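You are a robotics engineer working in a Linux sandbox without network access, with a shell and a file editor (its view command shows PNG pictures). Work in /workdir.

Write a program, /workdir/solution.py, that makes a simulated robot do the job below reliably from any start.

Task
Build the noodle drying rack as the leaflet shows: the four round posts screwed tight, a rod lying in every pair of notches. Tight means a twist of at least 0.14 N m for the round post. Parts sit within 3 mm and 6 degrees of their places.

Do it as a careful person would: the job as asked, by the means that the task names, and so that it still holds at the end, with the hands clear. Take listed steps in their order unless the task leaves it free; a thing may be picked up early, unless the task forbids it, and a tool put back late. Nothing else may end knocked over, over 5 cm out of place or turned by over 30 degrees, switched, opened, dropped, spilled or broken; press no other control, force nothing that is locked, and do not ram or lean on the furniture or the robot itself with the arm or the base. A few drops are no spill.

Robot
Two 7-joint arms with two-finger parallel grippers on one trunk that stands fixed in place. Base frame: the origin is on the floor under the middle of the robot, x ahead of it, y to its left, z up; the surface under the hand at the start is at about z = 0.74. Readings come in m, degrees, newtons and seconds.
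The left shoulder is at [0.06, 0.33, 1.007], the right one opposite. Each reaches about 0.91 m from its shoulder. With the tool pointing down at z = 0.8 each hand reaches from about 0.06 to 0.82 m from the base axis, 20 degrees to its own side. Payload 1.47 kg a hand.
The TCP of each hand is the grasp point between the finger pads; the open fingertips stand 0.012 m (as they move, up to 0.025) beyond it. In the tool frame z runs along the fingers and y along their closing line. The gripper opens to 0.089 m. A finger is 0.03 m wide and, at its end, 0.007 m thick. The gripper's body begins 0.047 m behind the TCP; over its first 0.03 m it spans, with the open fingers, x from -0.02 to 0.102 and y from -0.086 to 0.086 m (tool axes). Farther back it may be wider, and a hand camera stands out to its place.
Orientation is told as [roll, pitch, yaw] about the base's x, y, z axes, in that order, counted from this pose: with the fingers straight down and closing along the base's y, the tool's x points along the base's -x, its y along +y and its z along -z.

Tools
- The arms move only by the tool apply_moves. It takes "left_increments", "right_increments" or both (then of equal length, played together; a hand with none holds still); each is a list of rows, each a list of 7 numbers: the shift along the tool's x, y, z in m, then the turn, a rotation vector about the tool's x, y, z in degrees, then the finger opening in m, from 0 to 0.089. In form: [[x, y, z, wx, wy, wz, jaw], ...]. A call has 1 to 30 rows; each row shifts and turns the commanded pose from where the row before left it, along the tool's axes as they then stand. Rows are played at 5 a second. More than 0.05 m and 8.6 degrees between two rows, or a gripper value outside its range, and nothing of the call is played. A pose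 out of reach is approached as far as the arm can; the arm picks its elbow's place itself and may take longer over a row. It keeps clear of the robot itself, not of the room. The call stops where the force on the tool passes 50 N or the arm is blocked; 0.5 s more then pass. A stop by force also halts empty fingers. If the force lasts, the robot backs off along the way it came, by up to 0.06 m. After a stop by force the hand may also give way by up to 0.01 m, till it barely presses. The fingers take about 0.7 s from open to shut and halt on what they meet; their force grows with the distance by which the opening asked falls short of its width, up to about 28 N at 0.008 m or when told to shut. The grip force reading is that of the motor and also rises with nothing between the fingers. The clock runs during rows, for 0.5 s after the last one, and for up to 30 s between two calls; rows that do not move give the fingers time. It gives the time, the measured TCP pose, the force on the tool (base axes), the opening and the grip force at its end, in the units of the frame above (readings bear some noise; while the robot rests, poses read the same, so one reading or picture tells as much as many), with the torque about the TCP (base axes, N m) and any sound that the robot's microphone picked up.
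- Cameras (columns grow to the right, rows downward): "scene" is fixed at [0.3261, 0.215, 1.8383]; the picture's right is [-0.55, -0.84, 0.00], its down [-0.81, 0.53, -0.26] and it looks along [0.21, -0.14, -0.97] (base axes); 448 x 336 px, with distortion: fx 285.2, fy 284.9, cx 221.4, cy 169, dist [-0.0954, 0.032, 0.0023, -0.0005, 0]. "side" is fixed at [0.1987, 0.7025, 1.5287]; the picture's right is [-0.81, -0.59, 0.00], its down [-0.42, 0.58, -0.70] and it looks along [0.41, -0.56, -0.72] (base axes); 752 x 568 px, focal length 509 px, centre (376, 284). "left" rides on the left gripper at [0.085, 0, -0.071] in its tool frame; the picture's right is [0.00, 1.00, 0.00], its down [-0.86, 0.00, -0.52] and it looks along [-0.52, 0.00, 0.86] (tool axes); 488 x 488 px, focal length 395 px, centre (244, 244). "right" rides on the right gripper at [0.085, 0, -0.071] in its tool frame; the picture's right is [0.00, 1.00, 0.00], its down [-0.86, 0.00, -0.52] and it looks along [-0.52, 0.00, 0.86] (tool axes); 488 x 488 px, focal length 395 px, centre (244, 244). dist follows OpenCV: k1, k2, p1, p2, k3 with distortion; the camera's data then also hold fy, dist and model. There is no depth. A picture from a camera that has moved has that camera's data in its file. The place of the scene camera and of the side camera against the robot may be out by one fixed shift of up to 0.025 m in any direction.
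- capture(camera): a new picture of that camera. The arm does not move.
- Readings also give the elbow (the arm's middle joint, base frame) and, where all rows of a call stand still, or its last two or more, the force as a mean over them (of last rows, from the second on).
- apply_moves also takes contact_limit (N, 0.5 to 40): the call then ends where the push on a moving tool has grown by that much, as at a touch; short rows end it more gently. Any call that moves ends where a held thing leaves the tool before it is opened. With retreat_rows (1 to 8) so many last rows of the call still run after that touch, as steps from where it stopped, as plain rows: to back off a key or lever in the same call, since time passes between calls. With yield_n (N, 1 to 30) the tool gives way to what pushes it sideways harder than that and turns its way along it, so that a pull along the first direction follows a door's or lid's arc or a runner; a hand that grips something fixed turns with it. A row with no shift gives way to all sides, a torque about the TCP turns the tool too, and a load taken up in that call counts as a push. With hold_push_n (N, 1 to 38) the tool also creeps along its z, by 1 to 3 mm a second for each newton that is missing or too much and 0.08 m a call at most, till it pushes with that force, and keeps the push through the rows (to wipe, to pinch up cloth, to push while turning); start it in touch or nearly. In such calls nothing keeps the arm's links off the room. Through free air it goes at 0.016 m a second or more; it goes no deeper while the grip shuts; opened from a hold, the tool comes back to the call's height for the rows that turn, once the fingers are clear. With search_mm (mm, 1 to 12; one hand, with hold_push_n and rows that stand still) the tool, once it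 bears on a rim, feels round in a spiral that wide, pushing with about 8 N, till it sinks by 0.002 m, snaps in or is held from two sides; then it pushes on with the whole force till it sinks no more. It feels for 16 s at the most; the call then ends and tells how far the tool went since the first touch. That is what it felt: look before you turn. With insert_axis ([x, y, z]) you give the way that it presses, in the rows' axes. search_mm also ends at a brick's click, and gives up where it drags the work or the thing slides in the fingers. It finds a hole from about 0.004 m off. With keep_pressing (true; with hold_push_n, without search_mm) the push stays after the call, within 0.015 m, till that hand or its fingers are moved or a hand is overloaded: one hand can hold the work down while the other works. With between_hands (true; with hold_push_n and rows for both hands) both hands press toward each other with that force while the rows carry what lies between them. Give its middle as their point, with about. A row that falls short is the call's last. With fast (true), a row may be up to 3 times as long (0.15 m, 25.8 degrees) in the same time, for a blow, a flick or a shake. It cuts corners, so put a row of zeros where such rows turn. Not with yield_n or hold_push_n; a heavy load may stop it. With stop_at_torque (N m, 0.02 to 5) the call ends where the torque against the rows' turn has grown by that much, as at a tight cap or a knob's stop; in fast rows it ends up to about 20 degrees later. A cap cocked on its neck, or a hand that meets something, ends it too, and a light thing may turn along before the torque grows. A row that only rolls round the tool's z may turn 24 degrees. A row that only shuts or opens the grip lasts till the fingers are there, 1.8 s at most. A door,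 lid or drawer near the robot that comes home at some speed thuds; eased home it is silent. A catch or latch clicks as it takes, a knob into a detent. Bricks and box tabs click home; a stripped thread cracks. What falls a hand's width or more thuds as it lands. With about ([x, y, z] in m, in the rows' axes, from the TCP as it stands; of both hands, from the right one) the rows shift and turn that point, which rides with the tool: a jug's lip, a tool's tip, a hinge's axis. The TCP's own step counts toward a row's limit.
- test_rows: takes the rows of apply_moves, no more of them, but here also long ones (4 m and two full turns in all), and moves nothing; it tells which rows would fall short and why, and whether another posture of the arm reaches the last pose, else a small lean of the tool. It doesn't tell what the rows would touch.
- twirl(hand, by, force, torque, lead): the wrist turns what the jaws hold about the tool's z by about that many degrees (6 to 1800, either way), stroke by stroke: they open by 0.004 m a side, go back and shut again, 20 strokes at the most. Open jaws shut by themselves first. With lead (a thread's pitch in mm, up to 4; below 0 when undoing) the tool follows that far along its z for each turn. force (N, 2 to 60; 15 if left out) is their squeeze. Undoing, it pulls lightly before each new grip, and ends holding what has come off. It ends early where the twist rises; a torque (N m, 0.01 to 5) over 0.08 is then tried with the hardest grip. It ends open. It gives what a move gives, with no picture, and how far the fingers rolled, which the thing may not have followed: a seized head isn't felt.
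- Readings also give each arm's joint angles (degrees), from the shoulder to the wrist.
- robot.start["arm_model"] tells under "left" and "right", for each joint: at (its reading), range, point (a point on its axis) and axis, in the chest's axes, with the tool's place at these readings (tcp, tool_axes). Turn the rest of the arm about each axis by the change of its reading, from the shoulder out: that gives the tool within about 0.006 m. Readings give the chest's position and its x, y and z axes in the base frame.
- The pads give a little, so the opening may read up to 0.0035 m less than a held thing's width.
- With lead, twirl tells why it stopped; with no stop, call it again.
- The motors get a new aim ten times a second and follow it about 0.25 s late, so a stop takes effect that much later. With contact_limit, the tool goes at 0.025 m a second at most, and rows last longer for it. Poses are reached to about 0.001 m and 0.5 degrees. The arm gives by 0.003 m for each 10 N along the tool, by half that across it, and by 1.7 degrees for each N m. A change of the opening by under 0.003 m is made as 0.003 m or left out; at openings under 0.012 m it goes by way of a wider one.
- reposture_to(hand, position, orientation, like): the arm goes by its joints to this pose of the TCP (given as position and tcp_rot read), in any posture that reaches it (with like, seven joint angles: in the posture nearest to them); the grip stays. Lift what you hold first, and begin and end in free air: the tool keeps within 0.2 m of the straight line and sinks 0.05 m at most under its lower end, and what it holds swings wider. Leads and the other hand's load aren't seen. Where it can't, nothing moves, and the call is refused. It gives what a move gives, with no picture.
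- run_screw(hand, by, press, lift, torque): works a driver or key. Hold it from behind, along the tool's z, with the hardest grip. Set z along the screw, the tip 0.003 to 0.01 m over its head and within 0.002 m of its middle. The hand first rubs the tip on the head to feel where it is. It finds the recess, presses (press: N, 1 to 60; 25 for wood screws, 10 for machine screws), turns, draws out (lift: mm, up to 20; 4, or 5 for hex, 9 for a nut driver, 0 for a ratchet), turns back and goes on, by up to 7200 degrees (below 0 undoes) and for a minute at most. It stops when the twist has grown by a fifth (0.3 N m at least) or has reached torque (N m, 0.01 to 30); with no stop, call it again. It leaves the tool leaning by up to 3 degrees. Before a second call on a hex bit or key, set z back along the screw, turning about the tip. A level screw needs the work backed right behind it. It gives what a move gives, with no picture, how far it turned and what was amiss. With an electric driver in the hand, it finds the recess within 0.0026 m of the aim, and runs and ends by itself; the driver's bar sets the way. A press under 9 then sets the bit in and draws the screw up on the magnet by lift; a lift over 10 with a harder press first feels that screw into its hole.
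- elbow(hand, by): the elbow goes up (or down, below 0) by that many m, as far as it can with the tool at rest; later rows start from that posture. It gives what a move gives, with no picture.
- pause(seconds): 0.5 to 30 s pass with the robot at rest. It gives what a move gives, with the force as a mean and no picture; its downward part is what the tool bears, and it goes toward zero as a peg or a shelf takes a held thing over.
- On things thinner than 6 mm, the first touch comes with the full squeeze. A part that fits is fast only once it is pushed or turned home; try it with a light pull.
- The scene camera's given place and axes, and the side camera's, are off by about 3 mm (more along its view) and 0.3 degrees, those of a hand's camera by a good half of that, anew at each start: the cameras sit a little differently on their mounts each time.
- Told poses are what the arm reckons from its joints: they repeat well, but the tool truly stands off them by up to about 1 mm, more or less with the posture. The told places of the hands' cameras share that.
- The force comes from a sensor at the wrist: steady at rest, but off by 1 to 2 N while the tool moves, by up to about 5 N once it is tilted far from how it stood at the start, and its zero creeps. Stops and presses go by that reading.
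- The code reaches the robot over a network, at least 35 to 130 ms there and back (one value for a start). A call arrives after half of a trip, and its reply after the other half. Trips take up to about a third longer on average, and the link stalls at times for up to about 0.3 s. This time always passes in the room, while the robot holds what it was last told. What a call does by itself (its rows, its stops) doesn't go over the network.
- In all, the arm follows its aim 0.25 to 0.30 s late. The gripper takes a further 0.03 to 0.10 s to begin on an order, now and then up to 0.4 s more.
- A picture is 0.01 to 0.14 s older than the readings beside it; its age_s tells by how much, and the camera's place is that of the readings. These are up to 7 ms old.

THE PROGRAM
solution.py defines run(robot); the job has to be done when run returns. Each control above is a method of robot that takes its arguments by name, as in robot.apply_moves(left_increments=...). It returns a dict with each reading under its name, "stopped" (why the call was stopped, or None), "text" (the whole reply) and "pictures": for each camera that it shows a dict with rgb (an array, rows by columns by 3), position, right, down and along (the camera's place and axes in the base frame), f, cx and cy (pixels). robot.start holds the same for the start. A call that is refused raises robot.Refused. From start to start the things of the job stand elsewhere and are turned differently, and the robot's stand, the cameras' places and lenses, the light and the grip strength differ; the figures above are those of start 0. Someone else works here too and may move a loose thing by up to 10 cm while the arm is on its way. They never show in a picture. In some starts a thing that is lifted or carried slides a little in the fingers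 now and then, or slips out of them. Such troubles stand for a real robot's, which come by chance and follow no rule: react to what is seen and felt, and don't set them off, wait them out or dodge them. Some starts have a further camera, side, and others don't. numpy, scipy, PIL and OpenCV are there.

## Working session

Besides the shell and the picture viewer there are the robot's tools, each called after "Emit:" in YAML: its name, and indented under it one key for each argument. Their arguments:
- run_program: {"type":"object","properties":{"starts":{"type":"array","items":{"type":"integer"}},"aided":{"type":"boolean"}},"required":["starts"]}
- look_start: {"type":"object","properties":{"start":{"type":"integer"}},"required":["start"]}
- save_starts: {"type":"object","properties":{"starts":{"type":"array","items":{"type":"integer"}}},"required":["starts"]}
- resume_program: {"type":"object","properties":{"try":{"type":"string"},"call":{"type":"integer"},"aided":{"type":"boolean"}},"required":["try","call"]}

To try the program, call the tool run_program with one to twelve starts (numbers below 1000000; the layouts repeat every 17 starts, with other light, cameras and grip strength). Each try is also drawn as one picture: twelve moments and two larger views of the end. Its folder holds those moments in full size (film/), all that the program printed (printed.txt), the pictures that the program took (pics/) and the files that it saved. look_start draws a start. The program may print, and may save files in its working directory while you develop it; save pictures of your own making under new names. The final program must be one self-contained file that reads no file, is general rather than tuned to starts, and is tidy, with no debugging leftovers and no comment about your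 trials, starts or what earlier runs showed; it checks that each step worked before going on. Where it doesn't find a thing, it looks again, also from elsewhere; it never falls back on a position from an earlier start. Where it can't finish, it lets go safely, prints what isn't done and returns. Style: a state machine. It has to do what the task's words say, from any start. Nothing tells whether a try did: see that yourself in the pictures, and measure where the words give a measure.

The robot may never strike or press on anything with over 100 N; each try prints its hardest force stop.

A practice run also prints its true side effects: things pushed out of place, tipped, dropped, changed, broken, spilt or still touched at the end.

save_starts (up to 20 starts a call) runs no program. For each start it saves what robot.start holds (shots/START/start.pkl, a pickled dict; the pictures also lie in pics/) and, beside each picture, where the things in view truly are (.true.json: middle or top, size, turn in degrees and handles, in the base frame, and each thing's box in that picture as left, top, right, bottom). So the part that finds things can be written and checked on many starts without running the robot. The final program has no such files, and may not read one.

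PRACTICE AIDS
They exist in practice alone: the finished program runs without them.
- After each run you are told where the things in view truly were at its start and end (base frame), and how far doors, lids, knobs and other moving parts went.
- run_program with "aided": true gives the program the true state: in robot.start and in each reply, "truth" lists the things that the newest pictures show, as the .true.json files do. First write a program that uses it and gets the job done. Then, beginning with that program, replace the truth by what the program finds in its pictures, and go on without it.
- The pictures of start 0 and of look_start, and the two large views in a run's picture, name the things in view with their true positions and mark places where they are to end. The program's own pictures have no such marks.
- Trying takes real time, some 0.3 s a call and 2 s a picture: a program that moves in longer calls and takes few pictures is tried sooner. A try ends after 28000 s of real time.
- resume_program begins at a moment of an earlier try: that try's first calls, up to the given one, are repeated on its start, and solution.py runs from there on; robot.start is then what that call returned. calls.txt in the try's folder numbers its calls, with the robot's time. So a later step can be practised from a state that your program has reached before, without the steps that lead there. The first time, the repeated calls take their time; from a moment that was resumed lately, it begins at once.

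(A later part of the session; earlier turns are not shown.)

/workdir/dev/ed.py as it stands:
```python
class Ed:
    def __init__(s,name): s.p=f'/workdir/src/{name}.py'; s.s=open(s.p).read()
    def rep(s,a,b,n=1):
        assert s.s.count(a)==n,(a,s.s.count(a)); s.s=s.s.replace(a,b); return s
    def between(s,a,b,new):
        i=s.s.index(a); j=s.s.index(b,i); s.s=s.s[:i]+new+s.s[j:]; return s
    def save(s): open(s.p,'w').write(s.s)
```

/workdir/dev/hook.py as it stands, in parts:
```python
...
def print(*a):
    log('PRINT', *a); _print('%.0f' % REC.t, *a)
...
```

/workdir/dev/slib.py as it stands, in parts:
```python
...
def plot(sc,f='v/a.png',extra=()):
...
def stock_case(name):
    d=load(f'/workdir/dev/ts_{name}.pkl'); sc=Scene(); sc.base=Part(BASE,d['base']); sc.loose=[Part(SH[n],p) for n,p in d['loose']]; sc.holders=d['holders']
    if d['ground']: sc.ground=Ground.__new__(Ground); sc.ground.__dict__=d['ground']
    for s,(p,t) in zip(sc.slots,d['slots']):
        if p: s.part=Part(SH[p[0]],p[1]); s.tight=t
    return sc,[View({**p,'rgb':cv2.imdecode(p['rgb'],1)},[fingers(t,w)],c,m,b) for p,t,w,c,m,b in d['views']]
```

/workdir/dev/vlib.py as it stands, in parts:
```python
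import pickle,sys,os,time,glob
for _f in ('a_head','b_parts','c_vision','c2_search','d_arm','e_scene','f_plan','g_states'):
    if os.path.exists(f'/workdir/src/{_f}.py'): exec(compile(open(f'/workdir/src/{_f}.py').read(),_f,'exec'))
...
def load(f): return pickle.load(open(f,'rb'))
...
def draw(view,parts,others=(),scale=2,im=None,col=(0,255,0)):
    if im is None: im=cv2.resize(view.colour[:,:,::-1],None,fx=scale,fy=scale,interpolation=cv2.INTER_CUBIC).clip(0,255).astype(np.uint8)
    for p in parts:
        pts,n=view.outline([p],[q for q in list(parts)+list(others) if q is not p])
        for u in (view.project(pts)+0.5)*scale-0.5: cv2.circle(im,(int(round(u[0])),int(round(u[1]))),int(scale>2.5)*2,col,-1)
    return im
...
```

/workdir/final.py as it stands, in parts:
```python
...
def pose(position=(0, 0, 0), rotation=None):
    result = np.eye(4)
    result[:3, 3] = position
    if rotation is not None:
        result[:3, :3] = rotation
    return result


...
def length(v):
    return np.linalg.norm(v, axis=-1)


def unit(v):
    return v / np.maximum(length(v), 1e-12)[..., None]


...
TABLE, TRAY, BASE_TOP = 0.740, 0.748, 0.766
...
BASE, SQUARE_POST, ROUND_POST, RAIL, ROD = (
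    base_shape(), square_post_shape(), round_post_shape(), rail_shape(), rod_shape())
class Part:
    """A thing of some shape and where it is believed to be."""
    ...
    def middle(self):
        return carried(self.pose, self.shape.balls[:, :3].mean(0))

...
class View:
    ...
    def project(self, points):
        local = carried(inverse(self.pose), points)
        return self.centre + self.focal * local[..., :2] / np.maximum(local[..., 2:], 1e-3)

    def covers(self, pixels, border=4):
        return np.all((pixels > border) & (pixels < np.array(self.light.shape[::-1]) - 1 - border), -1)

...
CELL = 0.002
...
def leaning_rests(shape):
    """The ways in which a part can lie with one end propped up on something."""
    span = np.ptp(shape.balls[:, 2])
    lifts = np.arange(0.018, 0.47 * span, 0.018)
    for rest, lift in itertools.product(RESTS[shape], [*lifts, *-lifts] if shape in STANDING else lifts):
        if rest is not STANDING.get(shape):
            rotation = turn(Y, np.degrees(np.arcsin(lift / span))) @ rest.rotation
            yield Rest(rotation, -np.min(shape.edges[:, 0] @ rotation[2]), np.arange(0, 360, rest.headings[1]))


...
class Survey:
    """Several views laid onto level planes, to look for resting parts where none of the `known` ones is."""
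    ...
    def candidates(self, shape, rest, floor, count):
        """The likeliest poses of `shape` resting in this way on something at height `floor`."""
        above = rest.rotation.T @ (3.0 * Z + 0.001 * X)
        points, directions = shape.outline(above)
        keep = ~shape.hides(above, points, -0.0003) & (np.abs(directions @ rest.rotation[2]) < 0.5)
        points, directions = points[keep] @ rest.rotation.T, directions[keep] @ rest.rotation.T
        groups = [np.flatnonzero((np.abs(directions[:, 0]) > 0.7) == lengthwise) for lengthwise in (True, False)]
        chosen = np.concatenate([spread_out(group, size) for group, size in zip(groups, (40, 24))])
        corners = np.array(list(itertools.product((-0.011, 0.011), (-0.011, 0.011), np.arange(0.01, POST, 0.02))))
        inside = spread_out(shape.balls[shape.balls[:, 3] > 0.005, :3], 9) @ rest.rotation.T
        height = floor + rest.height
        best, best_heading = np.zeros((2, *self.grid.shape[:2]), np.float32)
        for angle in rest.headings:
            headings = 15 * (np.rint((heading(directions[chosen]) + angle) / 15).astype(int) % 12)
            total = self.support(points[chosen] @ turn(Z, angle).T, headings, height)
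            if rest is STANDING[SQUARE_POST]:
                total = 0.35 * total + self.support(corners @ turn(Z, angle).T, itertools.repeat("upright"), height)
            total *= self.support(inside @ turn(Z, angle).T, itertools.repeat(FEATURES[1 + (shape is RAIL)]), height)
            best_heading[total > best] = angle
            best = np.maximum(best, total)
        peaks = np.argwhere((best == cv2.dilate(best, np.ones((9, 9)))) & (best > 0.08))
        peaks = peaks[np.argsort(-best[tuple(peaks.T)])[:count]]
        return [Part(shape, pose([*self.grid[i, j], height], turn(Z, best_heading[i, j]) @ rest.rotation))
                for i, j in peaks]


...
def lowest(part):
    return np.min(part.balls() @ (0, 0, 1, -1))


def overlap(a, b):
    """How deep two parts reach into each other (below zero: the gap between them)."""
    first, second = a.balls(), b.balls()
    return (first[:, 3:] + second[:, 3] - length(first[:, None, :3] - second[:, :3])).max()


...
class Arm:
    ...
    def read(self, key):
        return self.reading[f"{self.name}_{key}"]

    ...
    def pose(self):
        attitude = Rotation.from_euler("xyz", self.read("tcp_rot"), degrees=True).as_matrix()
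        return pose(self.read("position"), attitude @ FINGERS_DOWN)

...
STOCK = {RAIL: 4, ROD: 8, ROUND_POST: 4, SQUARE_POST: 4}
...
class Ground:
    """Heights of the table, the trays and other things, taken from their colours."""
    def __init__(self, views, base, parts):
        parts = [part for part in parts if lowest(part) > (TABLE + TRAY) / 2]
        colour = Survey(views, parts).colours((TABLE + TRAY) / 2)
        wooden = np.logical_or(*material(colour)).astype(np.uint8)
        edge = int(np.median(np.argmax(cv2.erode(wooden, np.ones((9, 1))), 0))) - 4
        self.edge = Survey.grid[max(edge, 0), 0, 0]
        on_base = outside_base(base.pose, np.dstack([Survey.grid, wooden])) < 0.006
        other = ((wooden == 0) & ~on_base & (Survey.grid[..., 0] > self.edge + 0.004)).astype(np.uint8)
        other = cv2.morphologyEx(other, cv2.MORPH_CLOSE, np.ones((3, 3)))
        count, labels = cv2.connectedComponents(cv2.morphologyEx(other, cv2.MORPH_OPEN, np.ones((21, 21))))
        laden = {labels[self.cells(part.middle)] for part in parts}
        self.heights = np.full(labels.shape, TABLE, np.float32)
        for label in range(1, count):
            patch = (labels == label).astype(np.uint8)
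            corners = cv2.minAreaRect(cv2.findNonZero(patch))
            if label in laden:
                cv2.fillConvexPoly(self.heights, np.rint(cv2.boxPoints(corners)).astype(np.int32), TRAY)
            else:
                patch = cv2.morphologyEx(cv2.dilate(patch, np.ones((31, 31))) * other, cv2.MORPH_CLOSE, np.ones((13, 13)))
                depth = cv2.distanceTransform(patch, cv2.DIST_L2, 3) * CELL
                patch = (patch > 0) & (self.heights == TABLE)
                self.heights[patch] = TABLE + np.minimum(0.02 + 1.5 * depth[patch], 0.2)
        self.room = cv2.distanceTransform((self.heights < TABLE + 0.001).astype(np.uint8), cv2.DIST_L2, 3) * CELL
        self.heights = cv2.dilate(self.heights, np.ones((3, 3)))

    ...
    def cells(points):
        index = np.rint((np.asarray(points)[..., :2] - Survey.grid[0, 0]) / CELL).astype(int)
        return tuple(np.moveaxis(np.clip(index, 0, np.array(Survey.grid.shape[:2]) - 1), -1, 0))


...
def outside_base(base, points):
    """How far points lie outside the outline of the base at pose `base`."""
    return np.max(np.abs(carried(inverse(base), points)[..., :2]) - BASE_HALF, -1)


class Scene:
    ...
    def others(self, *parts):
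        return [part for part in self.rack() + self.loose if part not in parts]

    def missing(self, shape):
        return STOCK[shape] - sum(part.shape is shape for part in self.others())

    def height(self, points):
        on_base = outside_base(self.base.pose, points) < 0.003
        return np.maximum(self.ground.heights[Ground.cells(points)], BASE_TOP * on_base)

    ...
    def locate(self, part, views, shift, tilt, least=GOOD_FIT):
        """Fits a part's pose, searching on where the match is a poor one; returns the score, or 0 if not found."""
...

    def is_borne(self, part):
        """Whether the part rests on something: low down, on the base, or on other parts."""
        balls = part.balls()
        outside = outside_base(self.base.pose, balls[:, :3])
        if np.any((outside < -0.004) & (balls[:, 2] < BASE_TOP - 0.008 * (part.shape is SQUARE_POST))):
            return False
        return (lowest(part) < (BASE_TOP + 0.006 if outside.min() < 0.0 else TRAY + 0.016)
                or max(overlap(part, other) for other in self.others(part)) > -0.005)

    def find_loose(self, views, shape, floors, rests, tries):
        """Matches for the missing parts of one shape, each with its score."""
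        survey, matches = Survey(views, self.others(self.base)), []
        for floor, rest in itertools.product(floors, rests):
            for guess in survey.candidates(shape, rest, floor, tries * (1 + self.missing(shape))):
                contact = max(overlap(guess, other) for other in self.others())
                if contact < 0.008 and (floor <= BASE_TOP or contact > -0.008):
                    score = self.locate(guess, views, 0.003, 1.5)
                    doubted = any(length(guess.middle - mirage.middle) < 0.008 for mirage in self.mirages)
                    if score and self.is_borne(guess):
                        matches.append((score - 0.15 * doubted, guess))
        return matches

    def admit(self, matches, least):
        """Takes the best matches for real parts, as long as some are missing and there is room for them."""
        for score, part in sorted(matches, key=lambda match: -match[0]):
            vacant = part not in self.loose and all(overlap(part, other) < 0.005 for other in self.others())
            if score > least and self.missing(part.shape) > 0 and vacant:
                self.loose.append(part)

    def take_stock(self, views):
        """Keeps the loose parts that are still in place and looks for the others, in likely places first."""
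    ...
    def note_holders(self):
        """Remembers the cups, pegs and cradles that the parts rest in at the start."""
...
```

```bash
cd /workdir; ls shots | head -30; ls shots/1 shots/1/* | head -20; python3 - <<'E'
import json,glob,collections
seen=collections.defaultdict(list)
for f in sorted(glob.glob('shots/*/**/*.true.json',recursive=True)):
    s=int(f.split('/')[1])
    T=json.load(open(f)); T=T if isinstance(T,list) else T.get('things',T)
    for t in T:
        n=t['name']
        seen[n].append((s%17,t.get('centre') or t.get('top'),t.get('size')))
print({n:len(v) for n,v in seen.items()})
E
```

```text
0
1
10
11
12
13
14
15
16
2
2000
2001
2002
2003
2004
2005
2006
2007
2008
2009
2010
2011
2012
2013
2014
2015
2016
2017
2018
2019
shots/1/start.pkl

shots/1:
pics
start.pkl

shots/1/pics:
000_left.json
000_left.png
000_left.true.json
000_right.json
000_right.png
000_right.true.json
000_scene.json
000_scene.png
000_scene.true.json
000_side.json
000_side.png
000_side.true.json
{'noodle rack base': 148, 'square post': 592, 'notched rail': 592, 'drying rod': 1036}
```

```bash
cd /workdir; python3 - <<'E'
import cv2,numpy as np,os
ims=[cv2.imread(f'shots/{s}/pics/000_scene.png') for s in range(17)]
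ims=[cv2.resize(i,(400,300)) for i in ims]+[np.zeros((300,400,3),np.uint8)]*3
os.remove('v/a.png'); cv2.imwrite('v/a.png',np.vstack([np.hstack(ims[i:i+4]) for i in range(0,20,4)]))
E
```

```text
(no output)
```

View /workdir/v/a.png

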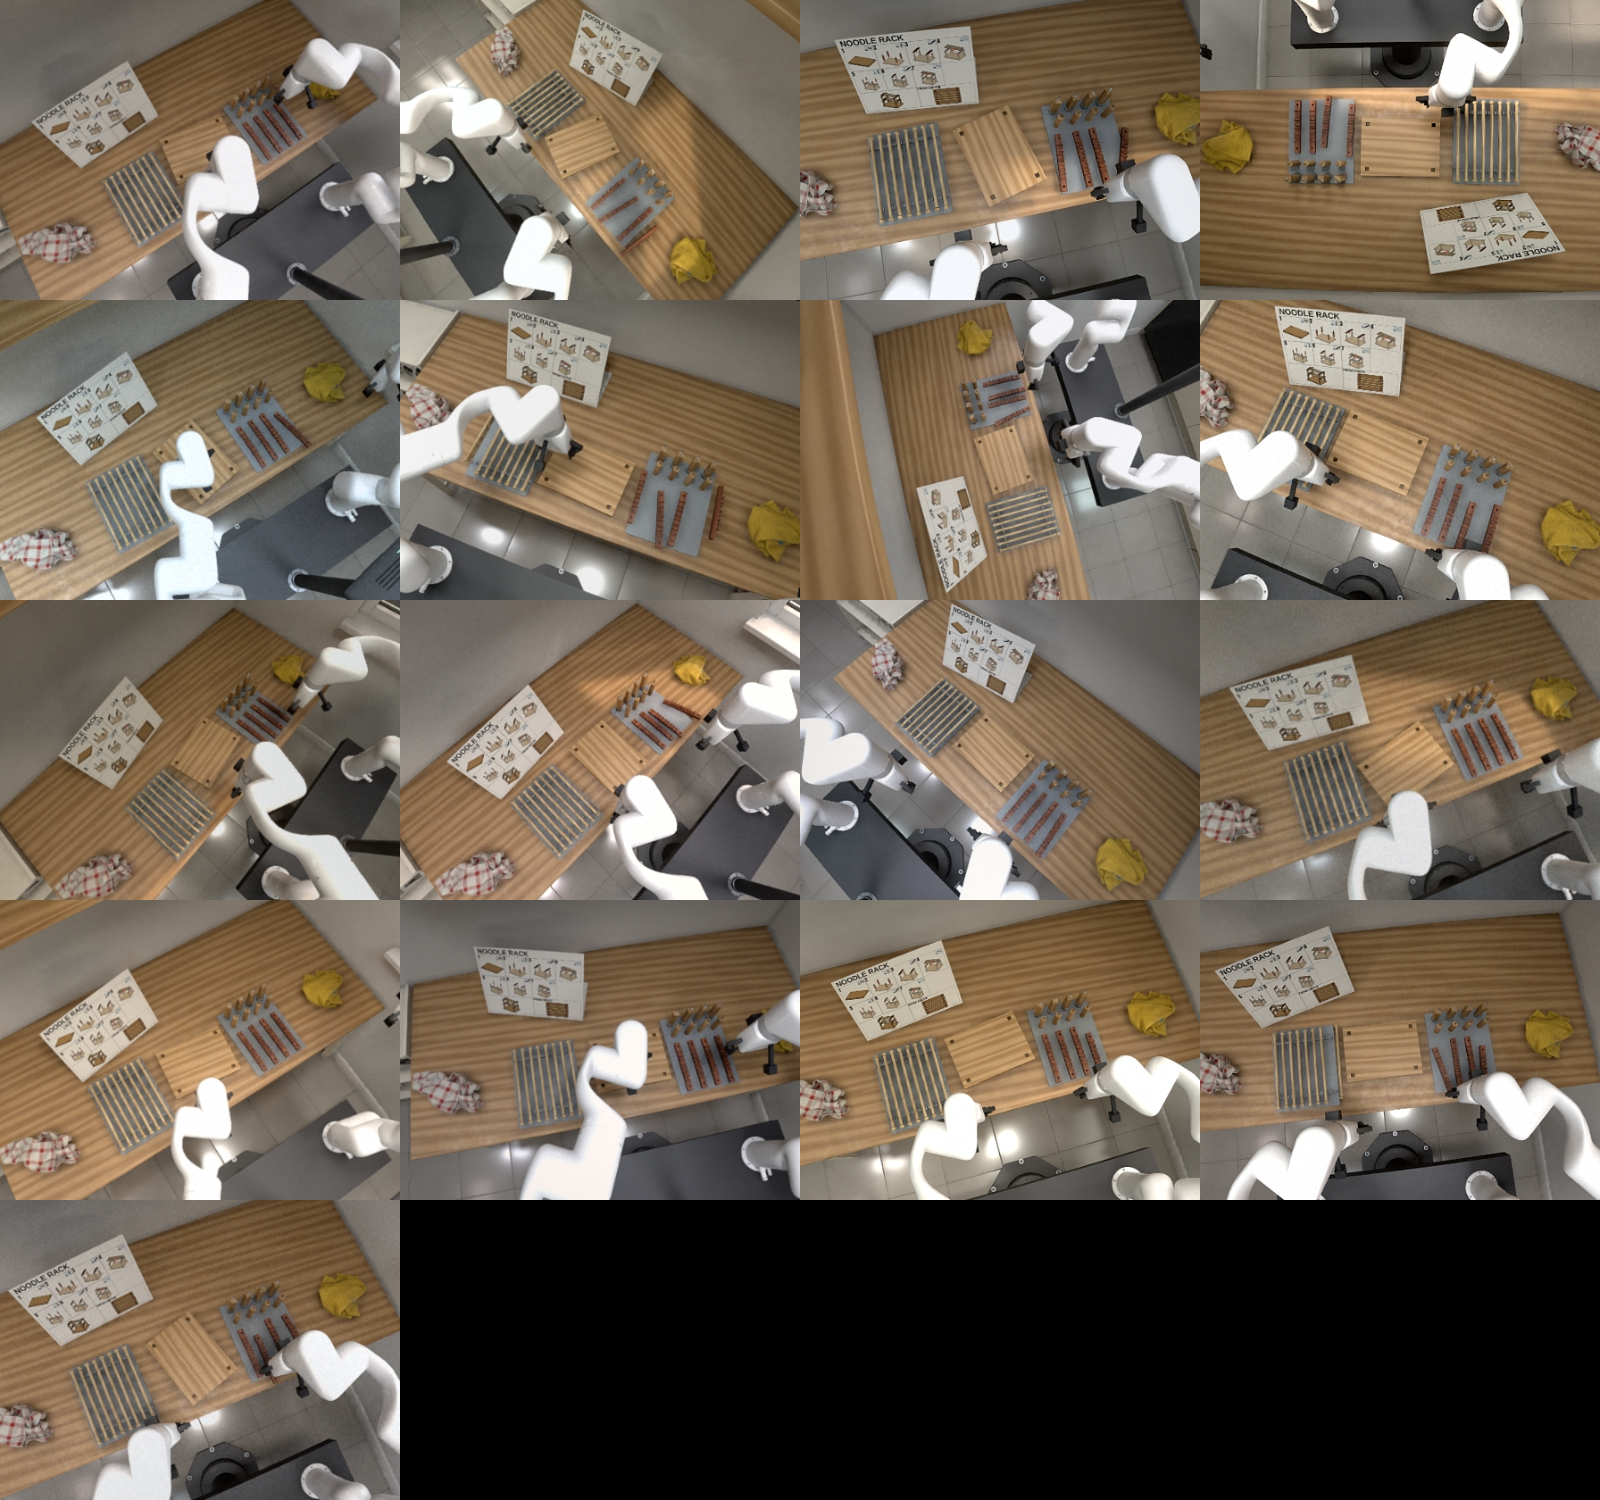

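```bash
cd /workdir; cp -r src dev/src_023; python3 - <<'E'
exec(open('dev/ed.py').read())
e=Ed('e_scene')
e.rep("""        laden = {labels[self.cells(part.middle)] for part in parts}
""","""        under_parts = [labels[self.cells(part.middle)] for part in parts]
""")
e.rep("            if label in laden:\n","            if under_parts.count(label) > 2:\n")
e.rep("""                patch = cv2.morphologyEx(cv2.dilate(patch, np.ones((31, 31))) * other, cv2.MORPH_CLOSE, np.ones((13, 13)))
""","""                patch = cv2.dilate(patch, np.ones((31, 31))) * other
                patch = cv2.morphologyEx(patch, cv2.MORPH_CLOSE, np.ones((61, 61)))     # over wood-coloured print
""")
e.between("    def is_borne(","    def admit(",'''    def is_borne(self, part):
        """Whether the part rests low down, on the base or on other parts, and reaches into nothing."""
        balls, contact = part.balls(), max(overlap(part, other) for other in self.others(part))
        outside = outside_base(self.base.pose, balls[:, :3])
        if np.any((outside < -0.004) & (balls[:, 2] < BASE_TOP - 0.008 * (part.shape is SQUARE_POST))):
            return False
        if contact > 0.005 or self.ground and self.height(part.middle) > max(part.middle[2], TABLE + 0.04):
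            return False
        return lowest(part) < (BASE_TOP + 0.006 if outside.min() < 0.0 else TRAY + 0.016) or contact > -0.005

    def find_loose(self, views, shape, floors, rests, tries):
        """Matches for the missing parts of one shape, each with its score."""
        survey, matches = Survey(views, self.others(self.base)), []
        for floor, rest in itertools.product(floors, rests):
            for guess in survey.candidates(shape, rest, floor, tries * (1 + self.missing(shape))):
                contact = max(overlap(guess, other) for other in self.others())
                if floor <= BASE_TOP or contact > -0.008:
                    score = self.locate(guess, views, 0.003, 1.5)
                    doubts = sum(length(guess.middle - mirage.middle) < 0.008 for mirage in self.mirages)
                    if score and self.is_borne(guess):
                        matches.append((score - 0.1 * doubts, guess))
        return matches

''')
e.save()
c=Ed('c2_search')
c.rep("np.arange(0.018, 0.47 * span, 0.018)","np.arange(0.018, (0.8 if shape is ROD else 0.6) * span, 0.018)")
c.rep("(np.abs(directions @ rest.rotation[2]) < 0.5)","(np.abs(directions @ rest.rotation[2]) < 0.8)")
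c.save()
E
cat > dev/u3.py <<'E'
exec(open('/workdir/dev/slib.py').read())
G={}
for name in sys.argv[1:]:
    run=name.rsplit('_',1)[0]
    if run not in G:
        first=sorted(glob.glob(f'dev/ts_{run}_*.pkl'),key=lambda f:int(f.rsplit('_',1)[1][:-4]))[0][7:-4]
        sc,views=stock_case(first); sc.take_stock(views); G[run]=Ground(views,sc.base,sc.loose)
    sc,views=stock_case(name); sc.ground=G[run]; t=time.time(); before=list(sc.loose)
    M=[]; ad=sc.admit
    def admit(m,l): M[:]=m; ad(m,l)
    sc.admit=admit
    sc.take_stock(views)
    print(f'{name} {time.time()-t:.0f}s miss {[sc.missing(k) for k in STOCK]}')
    for s,p in sorted(M,key=lambda m:-m[0])[:5]: print('    %.2f'%s,p.shape.name,p.middle,p.pose[:3,2],'ADMITTED' if p in sc.loose else '',flush=True)
plot(sc,'v/b.png')
E
(python3 dev/u3.py 023_start7_378 023_start7_415 023_start7_323 > /tmp/o1 & python3 dev/u3.py 023_start4_829 023_start4_937 023_start0_963 023_start0_844 > /tmp/o2; wait); cat /tmp/o1 /tmp/o2
```

```text
023_start7_378 125s miss [0, 0, 0, 0]
    0.58 rod [0.5779 0.0515 0.8482] [-0.0904  0.8672 -0.4896] ADMITTED
    0.58 rod [0.5779 0.0514 0.8482] [-0.0904  0.8672 -0.4897] 
    0.58 rod [0.5779 0.0514 0.8482] [-0.0904  0.8673 -0.4896] 
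    0.58 rod [0.5779 0.0514 0.8482] [-0.0904  0.8671 -0.4898] 
    0.58 rod [0.5779 0.0514 0.8482] [-0.0904  0.8672 -0.4896] 
023_start7_415 106s miss [0, 0, 0, 0]
    0.57 rod [0.5777 0.0512 0.8484] [-0.0898  0.8665 -0.4911] ADMITTED
    0.57 rod [0.5777 0.0512 0.8484] [-0.0898  0.8664 -0.4912] 
    0.57 rod [0.5777 0.0512 0.8484] [-0.0898  0.8664 -0.4912] 
    0.57 rod [0.5777 0.0512 0.8484] [-0.0898  0.8664 -0.4912] 
    0.57 rod [0.5777 0.0512 0.8484] [-0.0898  0.8664 -0.4911] 
023_start7_323 101s miss [0, 0, 0, 0]
    0.53 rod [0.5772 0.1195 0.8383] [ 0.433  -0.7973 -0.4205] ADMITTED
    0.53 rod [0.5772 0.1195 0.8383] [ 0.433  -0.7973 -0.4205] 
    0.53 rod [0.5772 0.1195 0.8383] [ 0.433  -0.7973 -0.4205] 
    0.52 rod [0.5774 0.1183 0.8402] [ 0.4334 -0.8067 -0.4017] 
    0.52 rod [0.5774 0.1183 0.8402] [ 0.4334 -0.8068 -0.4016] 
023_start4_829 9s miss [0, 0, 0, 0]
    0.58 round post [0.7887 0.4179 0.8061] [-0.1288  0.0014  0.9917] ADMITTED
    0.46 round post [0.7984 0.412  0.8057] [ 0.0454 -0.1271  0.9909] 
023_start4_937 26s miss [0, 0, 0, 0]
    0.62 round post [0.8166 0.227  0.7533] [-0.1704  0.9854 -0.0019] ADMITTED
    0.62 round post [0.8215 0.1967 0.7539] [ 0.1546 -0.988   0.0004] 
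    0.61 round post [0.8156 0.227  0.7566] [-0.182   0.9827  0.033 ] 
    0.53 round post [0.7941 0.4289 0.8096] [-0.0772  0.0071  0.997 ] 
    0.49 round post [0.7932 0.4287 0.8276] [-0.0195  0.0149  0.9997] 
023_start0_963 23s miss [0, 0, 0, 0]
    0.58 round post [0.7929 0.247  0.7705] [-0.0492  0.9978 -0.0449] ADMITTED
023_start0_844 9s miss [0, 0, 0, 0]
    0.61 round post [0.8116 0.2053 0.802 ] [-0.1402 -0.0269  0.9898] ADMITTED
    0.60 round post [0.7934 0.4261 0.8122] [-0.0221  0.0167  0.9996] 
    0.51 round post [0.7965 0.4373 0.8083] [0.0173 0.0355 0.9992] 
```

View /workdir/v/b.png

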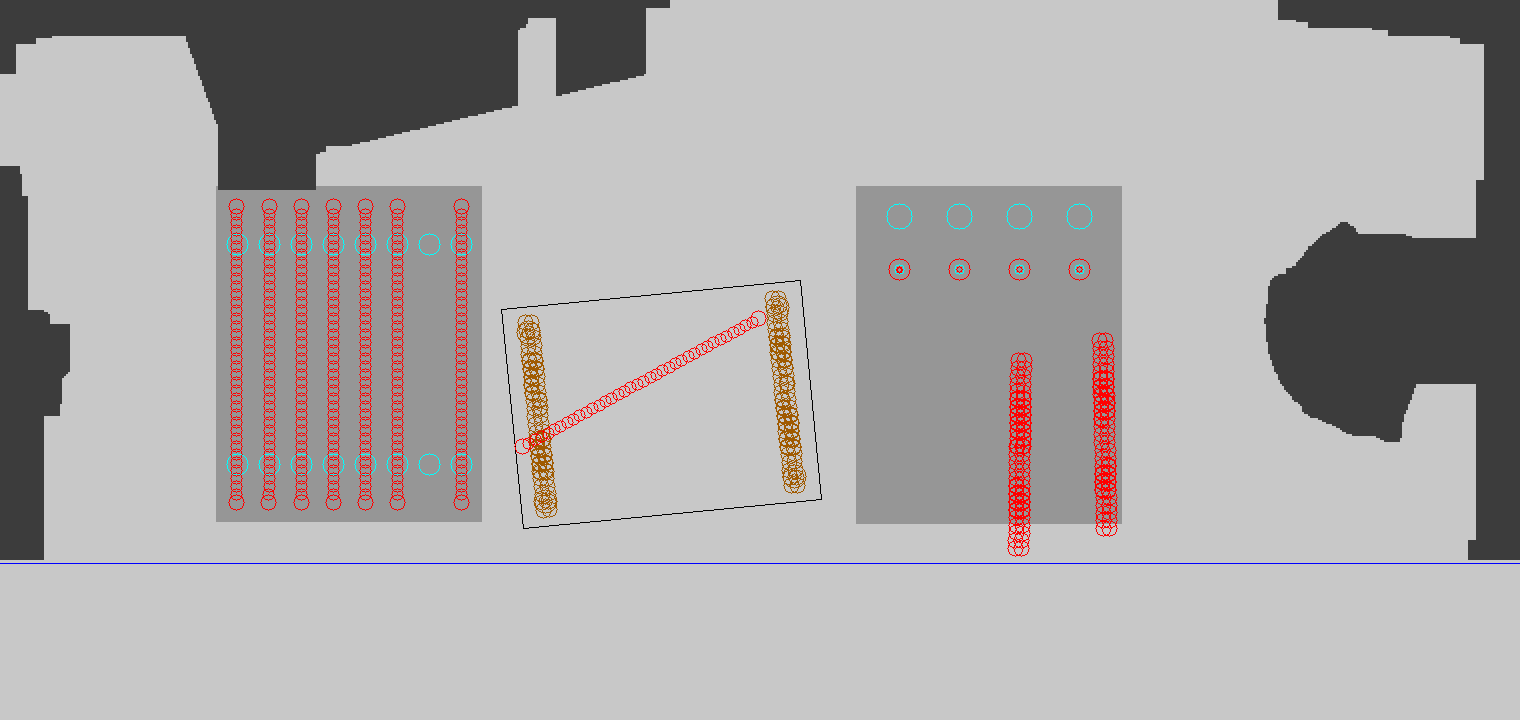

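```bash
cd /workdir; python3 - <<'E'
exec(open('dev/ed.py').read())
e=Ed('e_scene')
e.between("        count, labels = cv2.connected","        self.room =",'''        bulky = cv2.morphologyEx(other, cv2.MORPH_OPEN, np.ones((21, 21)))
        labels, trays = cv2.connectedComponents(bulky)[1], np.zeros_like(other)
        under_parts = [labels[self.cells(part.middle)] for part in parts]
        for label in {label for label in under_parts if label and under_parts.count(label) > 2}:
            corners = cv2.boxPoints(cv2.minAreaRect(cv2.findNonZero((labels == label).astype(np.uint8))))
            cv2.fillConvexPoly(trays, np.rint(corners).astype(np.int32), 1)
        elsewhere = 1 - cv2.dilate(trays, np.ones((9, 9)))
        things = cv2.dilate(bulky * elsewhere, np.ones((31, 31))) * other * elsewhere
        things = cv2.morphologyEx(things, cv2.MORPH_CLOSE, np.ones((61, 61)))       # closed over wood-coloured print
        depth = cv2.distanceTransform(things, cv2.DIST_L2, 3) * CELL
        self.heights = np.where(trays, TRAY, TABLE + things * np.minimum(0.02 + 1.5 * depth, 0.2)).astype(np.float32)
''')
e.rep("self.ground and self.height(part.middle) > max(part.middle[2], TABLE + 0.04):","self.ground and self.height(part.middle) > BASE_TOP + 0.001:")
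e.save()
E
cat > dev/u4.py <<'E'
exec(open('/workdir/dev/slib.py').read())
ims=[]; out={}
for f in sorted(glob.glob('dev/ts_0*_5[0-2].pkl'))[int(sys.argv[1])::2]:
    name=f[7:-4]; sc,views=stock_case(name); sc.take_stock(views); sc.ground=Ground(views,sc.base,sc.loose); sc.note_holders()
    plot(sc,f'/tmp/g_{name}.png'); print(name,[sc.missing(k) for k in STOCK],all(sc.is_borne(p) for p in sc.loose),flush=True)
    pickle.dump(sc.ground.__dict__,open(f'dev/ground_{name.rsplit("_",1)[0]}.pkl','wb'))
E
(python3 dev/u4.py 0 & python3 dev/u4.py 1; wait); python3 - <<'E'
import cv2,glob,numpy as np,os
ims=[cv2.resize(cv2.imread(f),None,fx=.35,fy=.35,interpolation=cv2.INTER_AREA) for f in sorted(glob.glob('/tmp/g_*.png'))]
while len(ims)%3: ims.append(ims[0]*0)
os.remove('/workdir/v/a.png'); cv2.imwrite('/workdir/v/a.png',np.vstack([np.hstack(ims[i:i+3]) for i in range(0,len(ims),3)]))
E
```

```text
022_start115_52 [0, 0, 0, 0] True
022_start114_52 [0, 0, 0, 0] True
022_start116_51 [0, 0, 0, 0] True
022_start117_52 [0, 0, 0, 0] True
022_start118_50 [0, 0, 0, 0] True
022_start125_52 [0, 0, 0, 0] True
022_start127_52 [0, 0, 0, 0] True
022_start129_51 [0, 0, 0, 0] True
022_start130_51 [0, 0, 0, 0] True
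023_start0_51 [0, 0, 0, 0] True
023_start10_52 [0, 0, 0, 0] True
023_start4_51 [0, 0, 0, 0] True
023_start7_52 [0, 0, 0, 0] True
```

View /workdir/v/a.png

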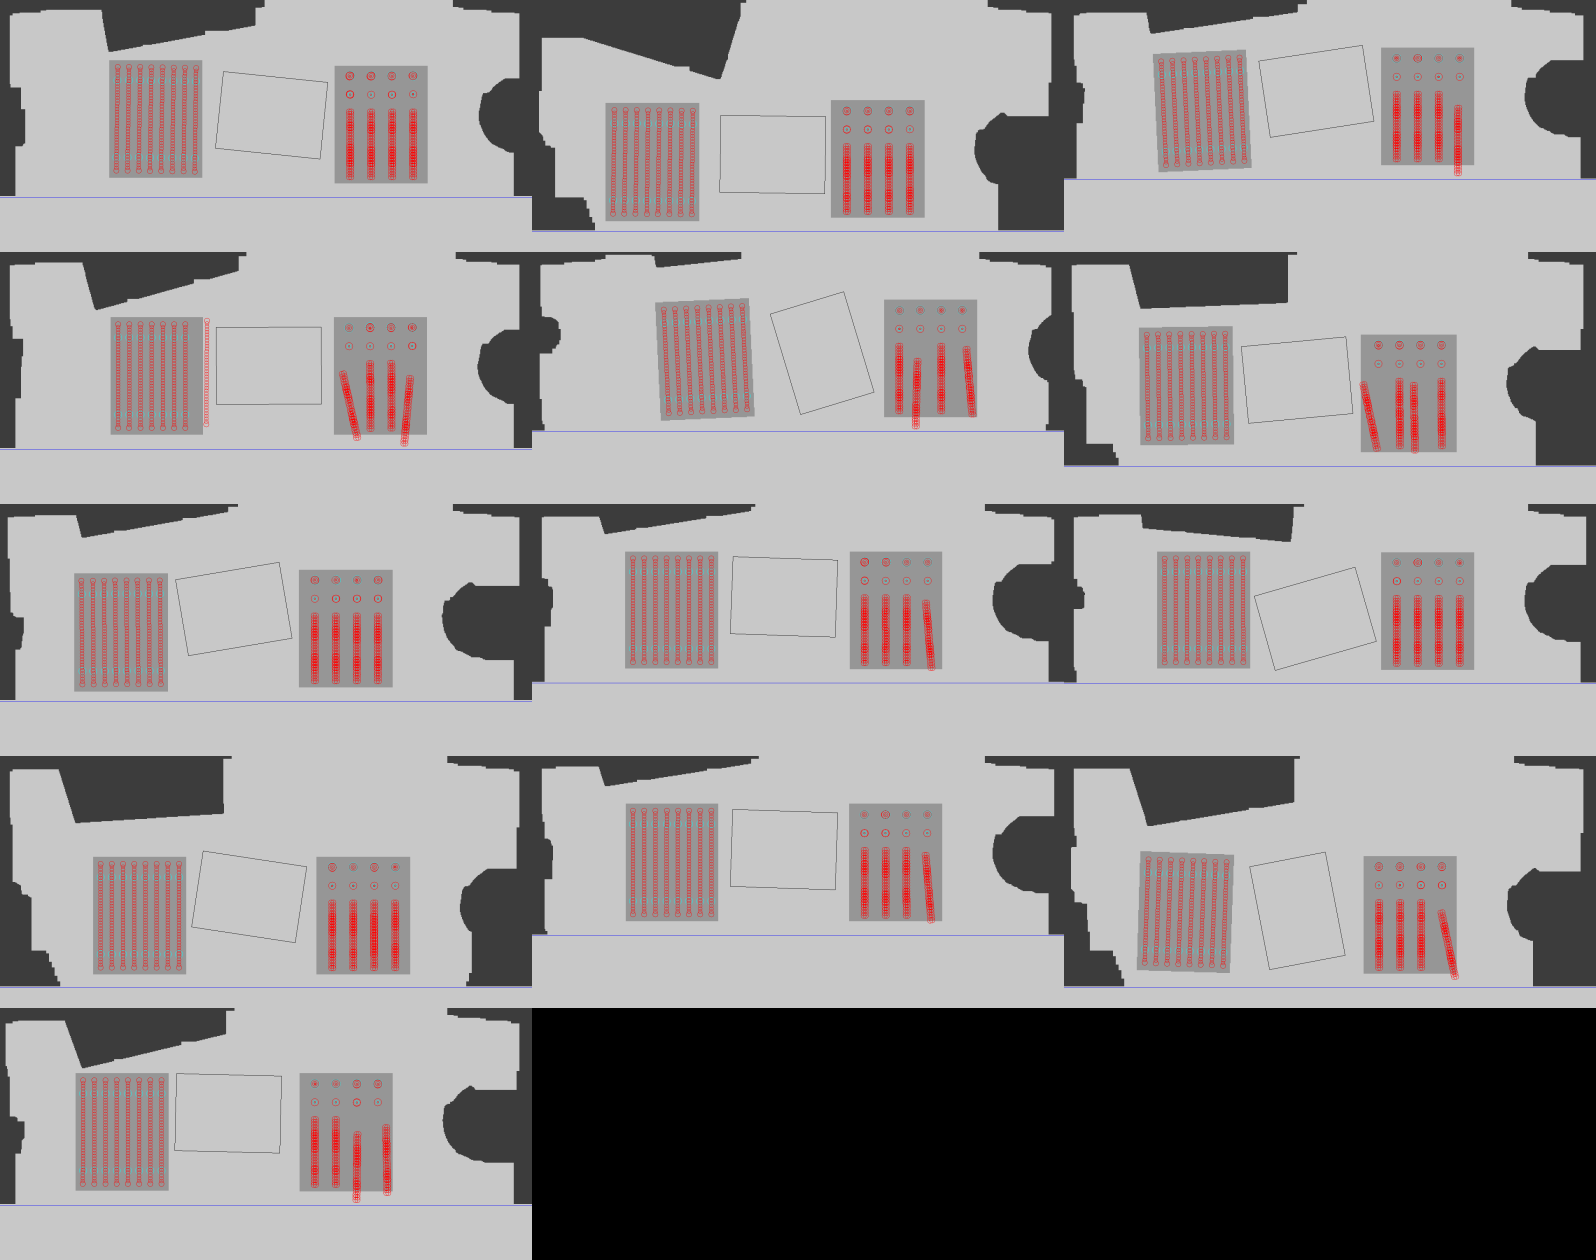

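```bash
cd /workdir; python3 - <<'E'
s=open('dev/u3.py').read()
a=s.index("    if run not in G"); b=s.index("    sc,views=stock_case(name); sc.ground")
s=s[:a]+"    G[run]=Ground.__new__(Ground); G[run].__dict__=load(f'dev/ground_{run}.pkl')\n"+s[b:]
open('dev/u3.py','w').write(s)
E
(python3 dev/u3.py 023_start4_829 023_start4_937 023_start4_982  > /tmp/o1 & python3 dev/u3.py 023_start0_673 023_start0_844 023_start0_963 023_start0_1064 > /tmp/o2; wait); cat /tmp/o1 /tmp/o2
```

```text
023_start4_829 56s miss [0, 0, 0, 0]
    0.75 round post [ 0.4875 -0.0423  0.7771] [0.3095 0.8634 0.3985] ADMITTED
    0.75 round post [ 0.4873 -0.0421  0.779 ] [0.3015 0.8529 0.4262] 
    0.56 round post [0.8126 0.2247 0.7702] [-0.178   0.9834  0.034 ] 
    0.50 round post [0.8047 0.2212 0.7954] [-0.3196  0.7509  0.5779] 
    0.50 round post [0.5977 0.0482 0.761 ] [ 0.04    0.9991 -0.0144] 
023_start4_937 52s miss [0, 0, 0, 0]
    0.63 round post [ 0.488  -0.0431  0.7786] [0.301  0.8618 0.4083] ADMITTED
    0.61 round post [0.8133 0.224  0.787 ] [-0.3238  0.7922  0.5173] 
    0.60 round post [0.8143 0.21   0.7931] [ 0.2923 -0.7789 -0.5549] 
    0.60 round post [0.8094 0.2232 0.7988] [-0.3063  0.8098  0.5004] 
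023_start4_982 117s miss [0, 0, 0, 0]
    0.59 rod [0.4604 0.1705 0.8174] [-0.9996  0.0242 -0.011 ] ADMITTED
    0.48 rod [0.4521 0.1835 0.7791] [ 0.9972 -0.0423  0.062 ] 
    0.48 rod [0.4517 0.1836 0.7785] [ 0.9968 -0.0435  0.0671] 
    0.48 rod [0.4517 0.1835 0.7789] [-0.997   0.0424 -0.0654] 
    0.48 rod [0.4511 0.1838 0.7777] [-0.9956  0.0463 -0.0811] 
023_start0_673 57s miss [0, 0, 1, 0]
023_start0_844 49s miss [0, 0, 1, 0]
023_start0_963 46s miss [0, 0, 0, 0]
    0.64 round post [0.7892 0.2205 0.7867] [-0.1133 -0.853   0.5095] ADMITTED
    0.61 round post [0.7922 0.217  0.7782] [-0.0619 -0.9267  0.3706] 
    0.53 round post [0.7898 0.2469 0.7807] [-0.1021  0.985   0.1393] 
    0.46 round post [0.7879 0.2558 0.7846] [ 0.1103  0.8489 -0.5169] 
023_start0_1064 28s miss [0, 0, 0, 0]
    0.63 round post [ 0.6444 -0.0592  0.7531] [-0.479   0.8776 -0.02  ] ADMITTED
    0.63 round post [ 0.6444 -0.0592  0.7532] [-0.479   0.8776 -0.0177] 
    0.61 round post [ 0.6592 -0.0864  0.7537] [ 0.4816 -0.8762  0.018 ] 
    0.61 round post [ 0.6592 -0.0864  0.7537] [ 0.4816 -0.8762  0.0185] 
```

```bash
cd /workdir; cat > dev/u5.py <<'E'
exec(open('/workdir/dev/slib.py').read())
sc,views=stock_case('023_start0_963'); sc.ground.__dict__=load('dev/ground_023_start0.pkl')
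print(sc.height(np.array([[x,0.2205,0] for x in np.arange(0.76,0.86,0.005)])))
ax=unit(np.array([-0.1133,-0.853,0.5095])); R=np.column_stack([unit(np.cross(ax,Z)),np.cross(ax,unit(np.cross(ax,Z))),ax]); p=Part(ROUND_POST,pose((0,0,0),R)); p.pose[:3,3]=np.array([0.7892,0.2205,0.7867])-p.middle
ims=[draw(v,[p],scale=1.6) for v in views if v.covers(v.project(p.middle))]
save('v/a.png',ims[:4],2)
E
python3 dev/u5.py
```

```text
[0.74   0.74   0.74   0.74   0.74   0.74   0.7657 0.7739 0.7797 0.7854 0.794  0.8026 0.8083 0.8169 0.8227 0.8312 0.837  0.8456 0.8513 0.8599]
```

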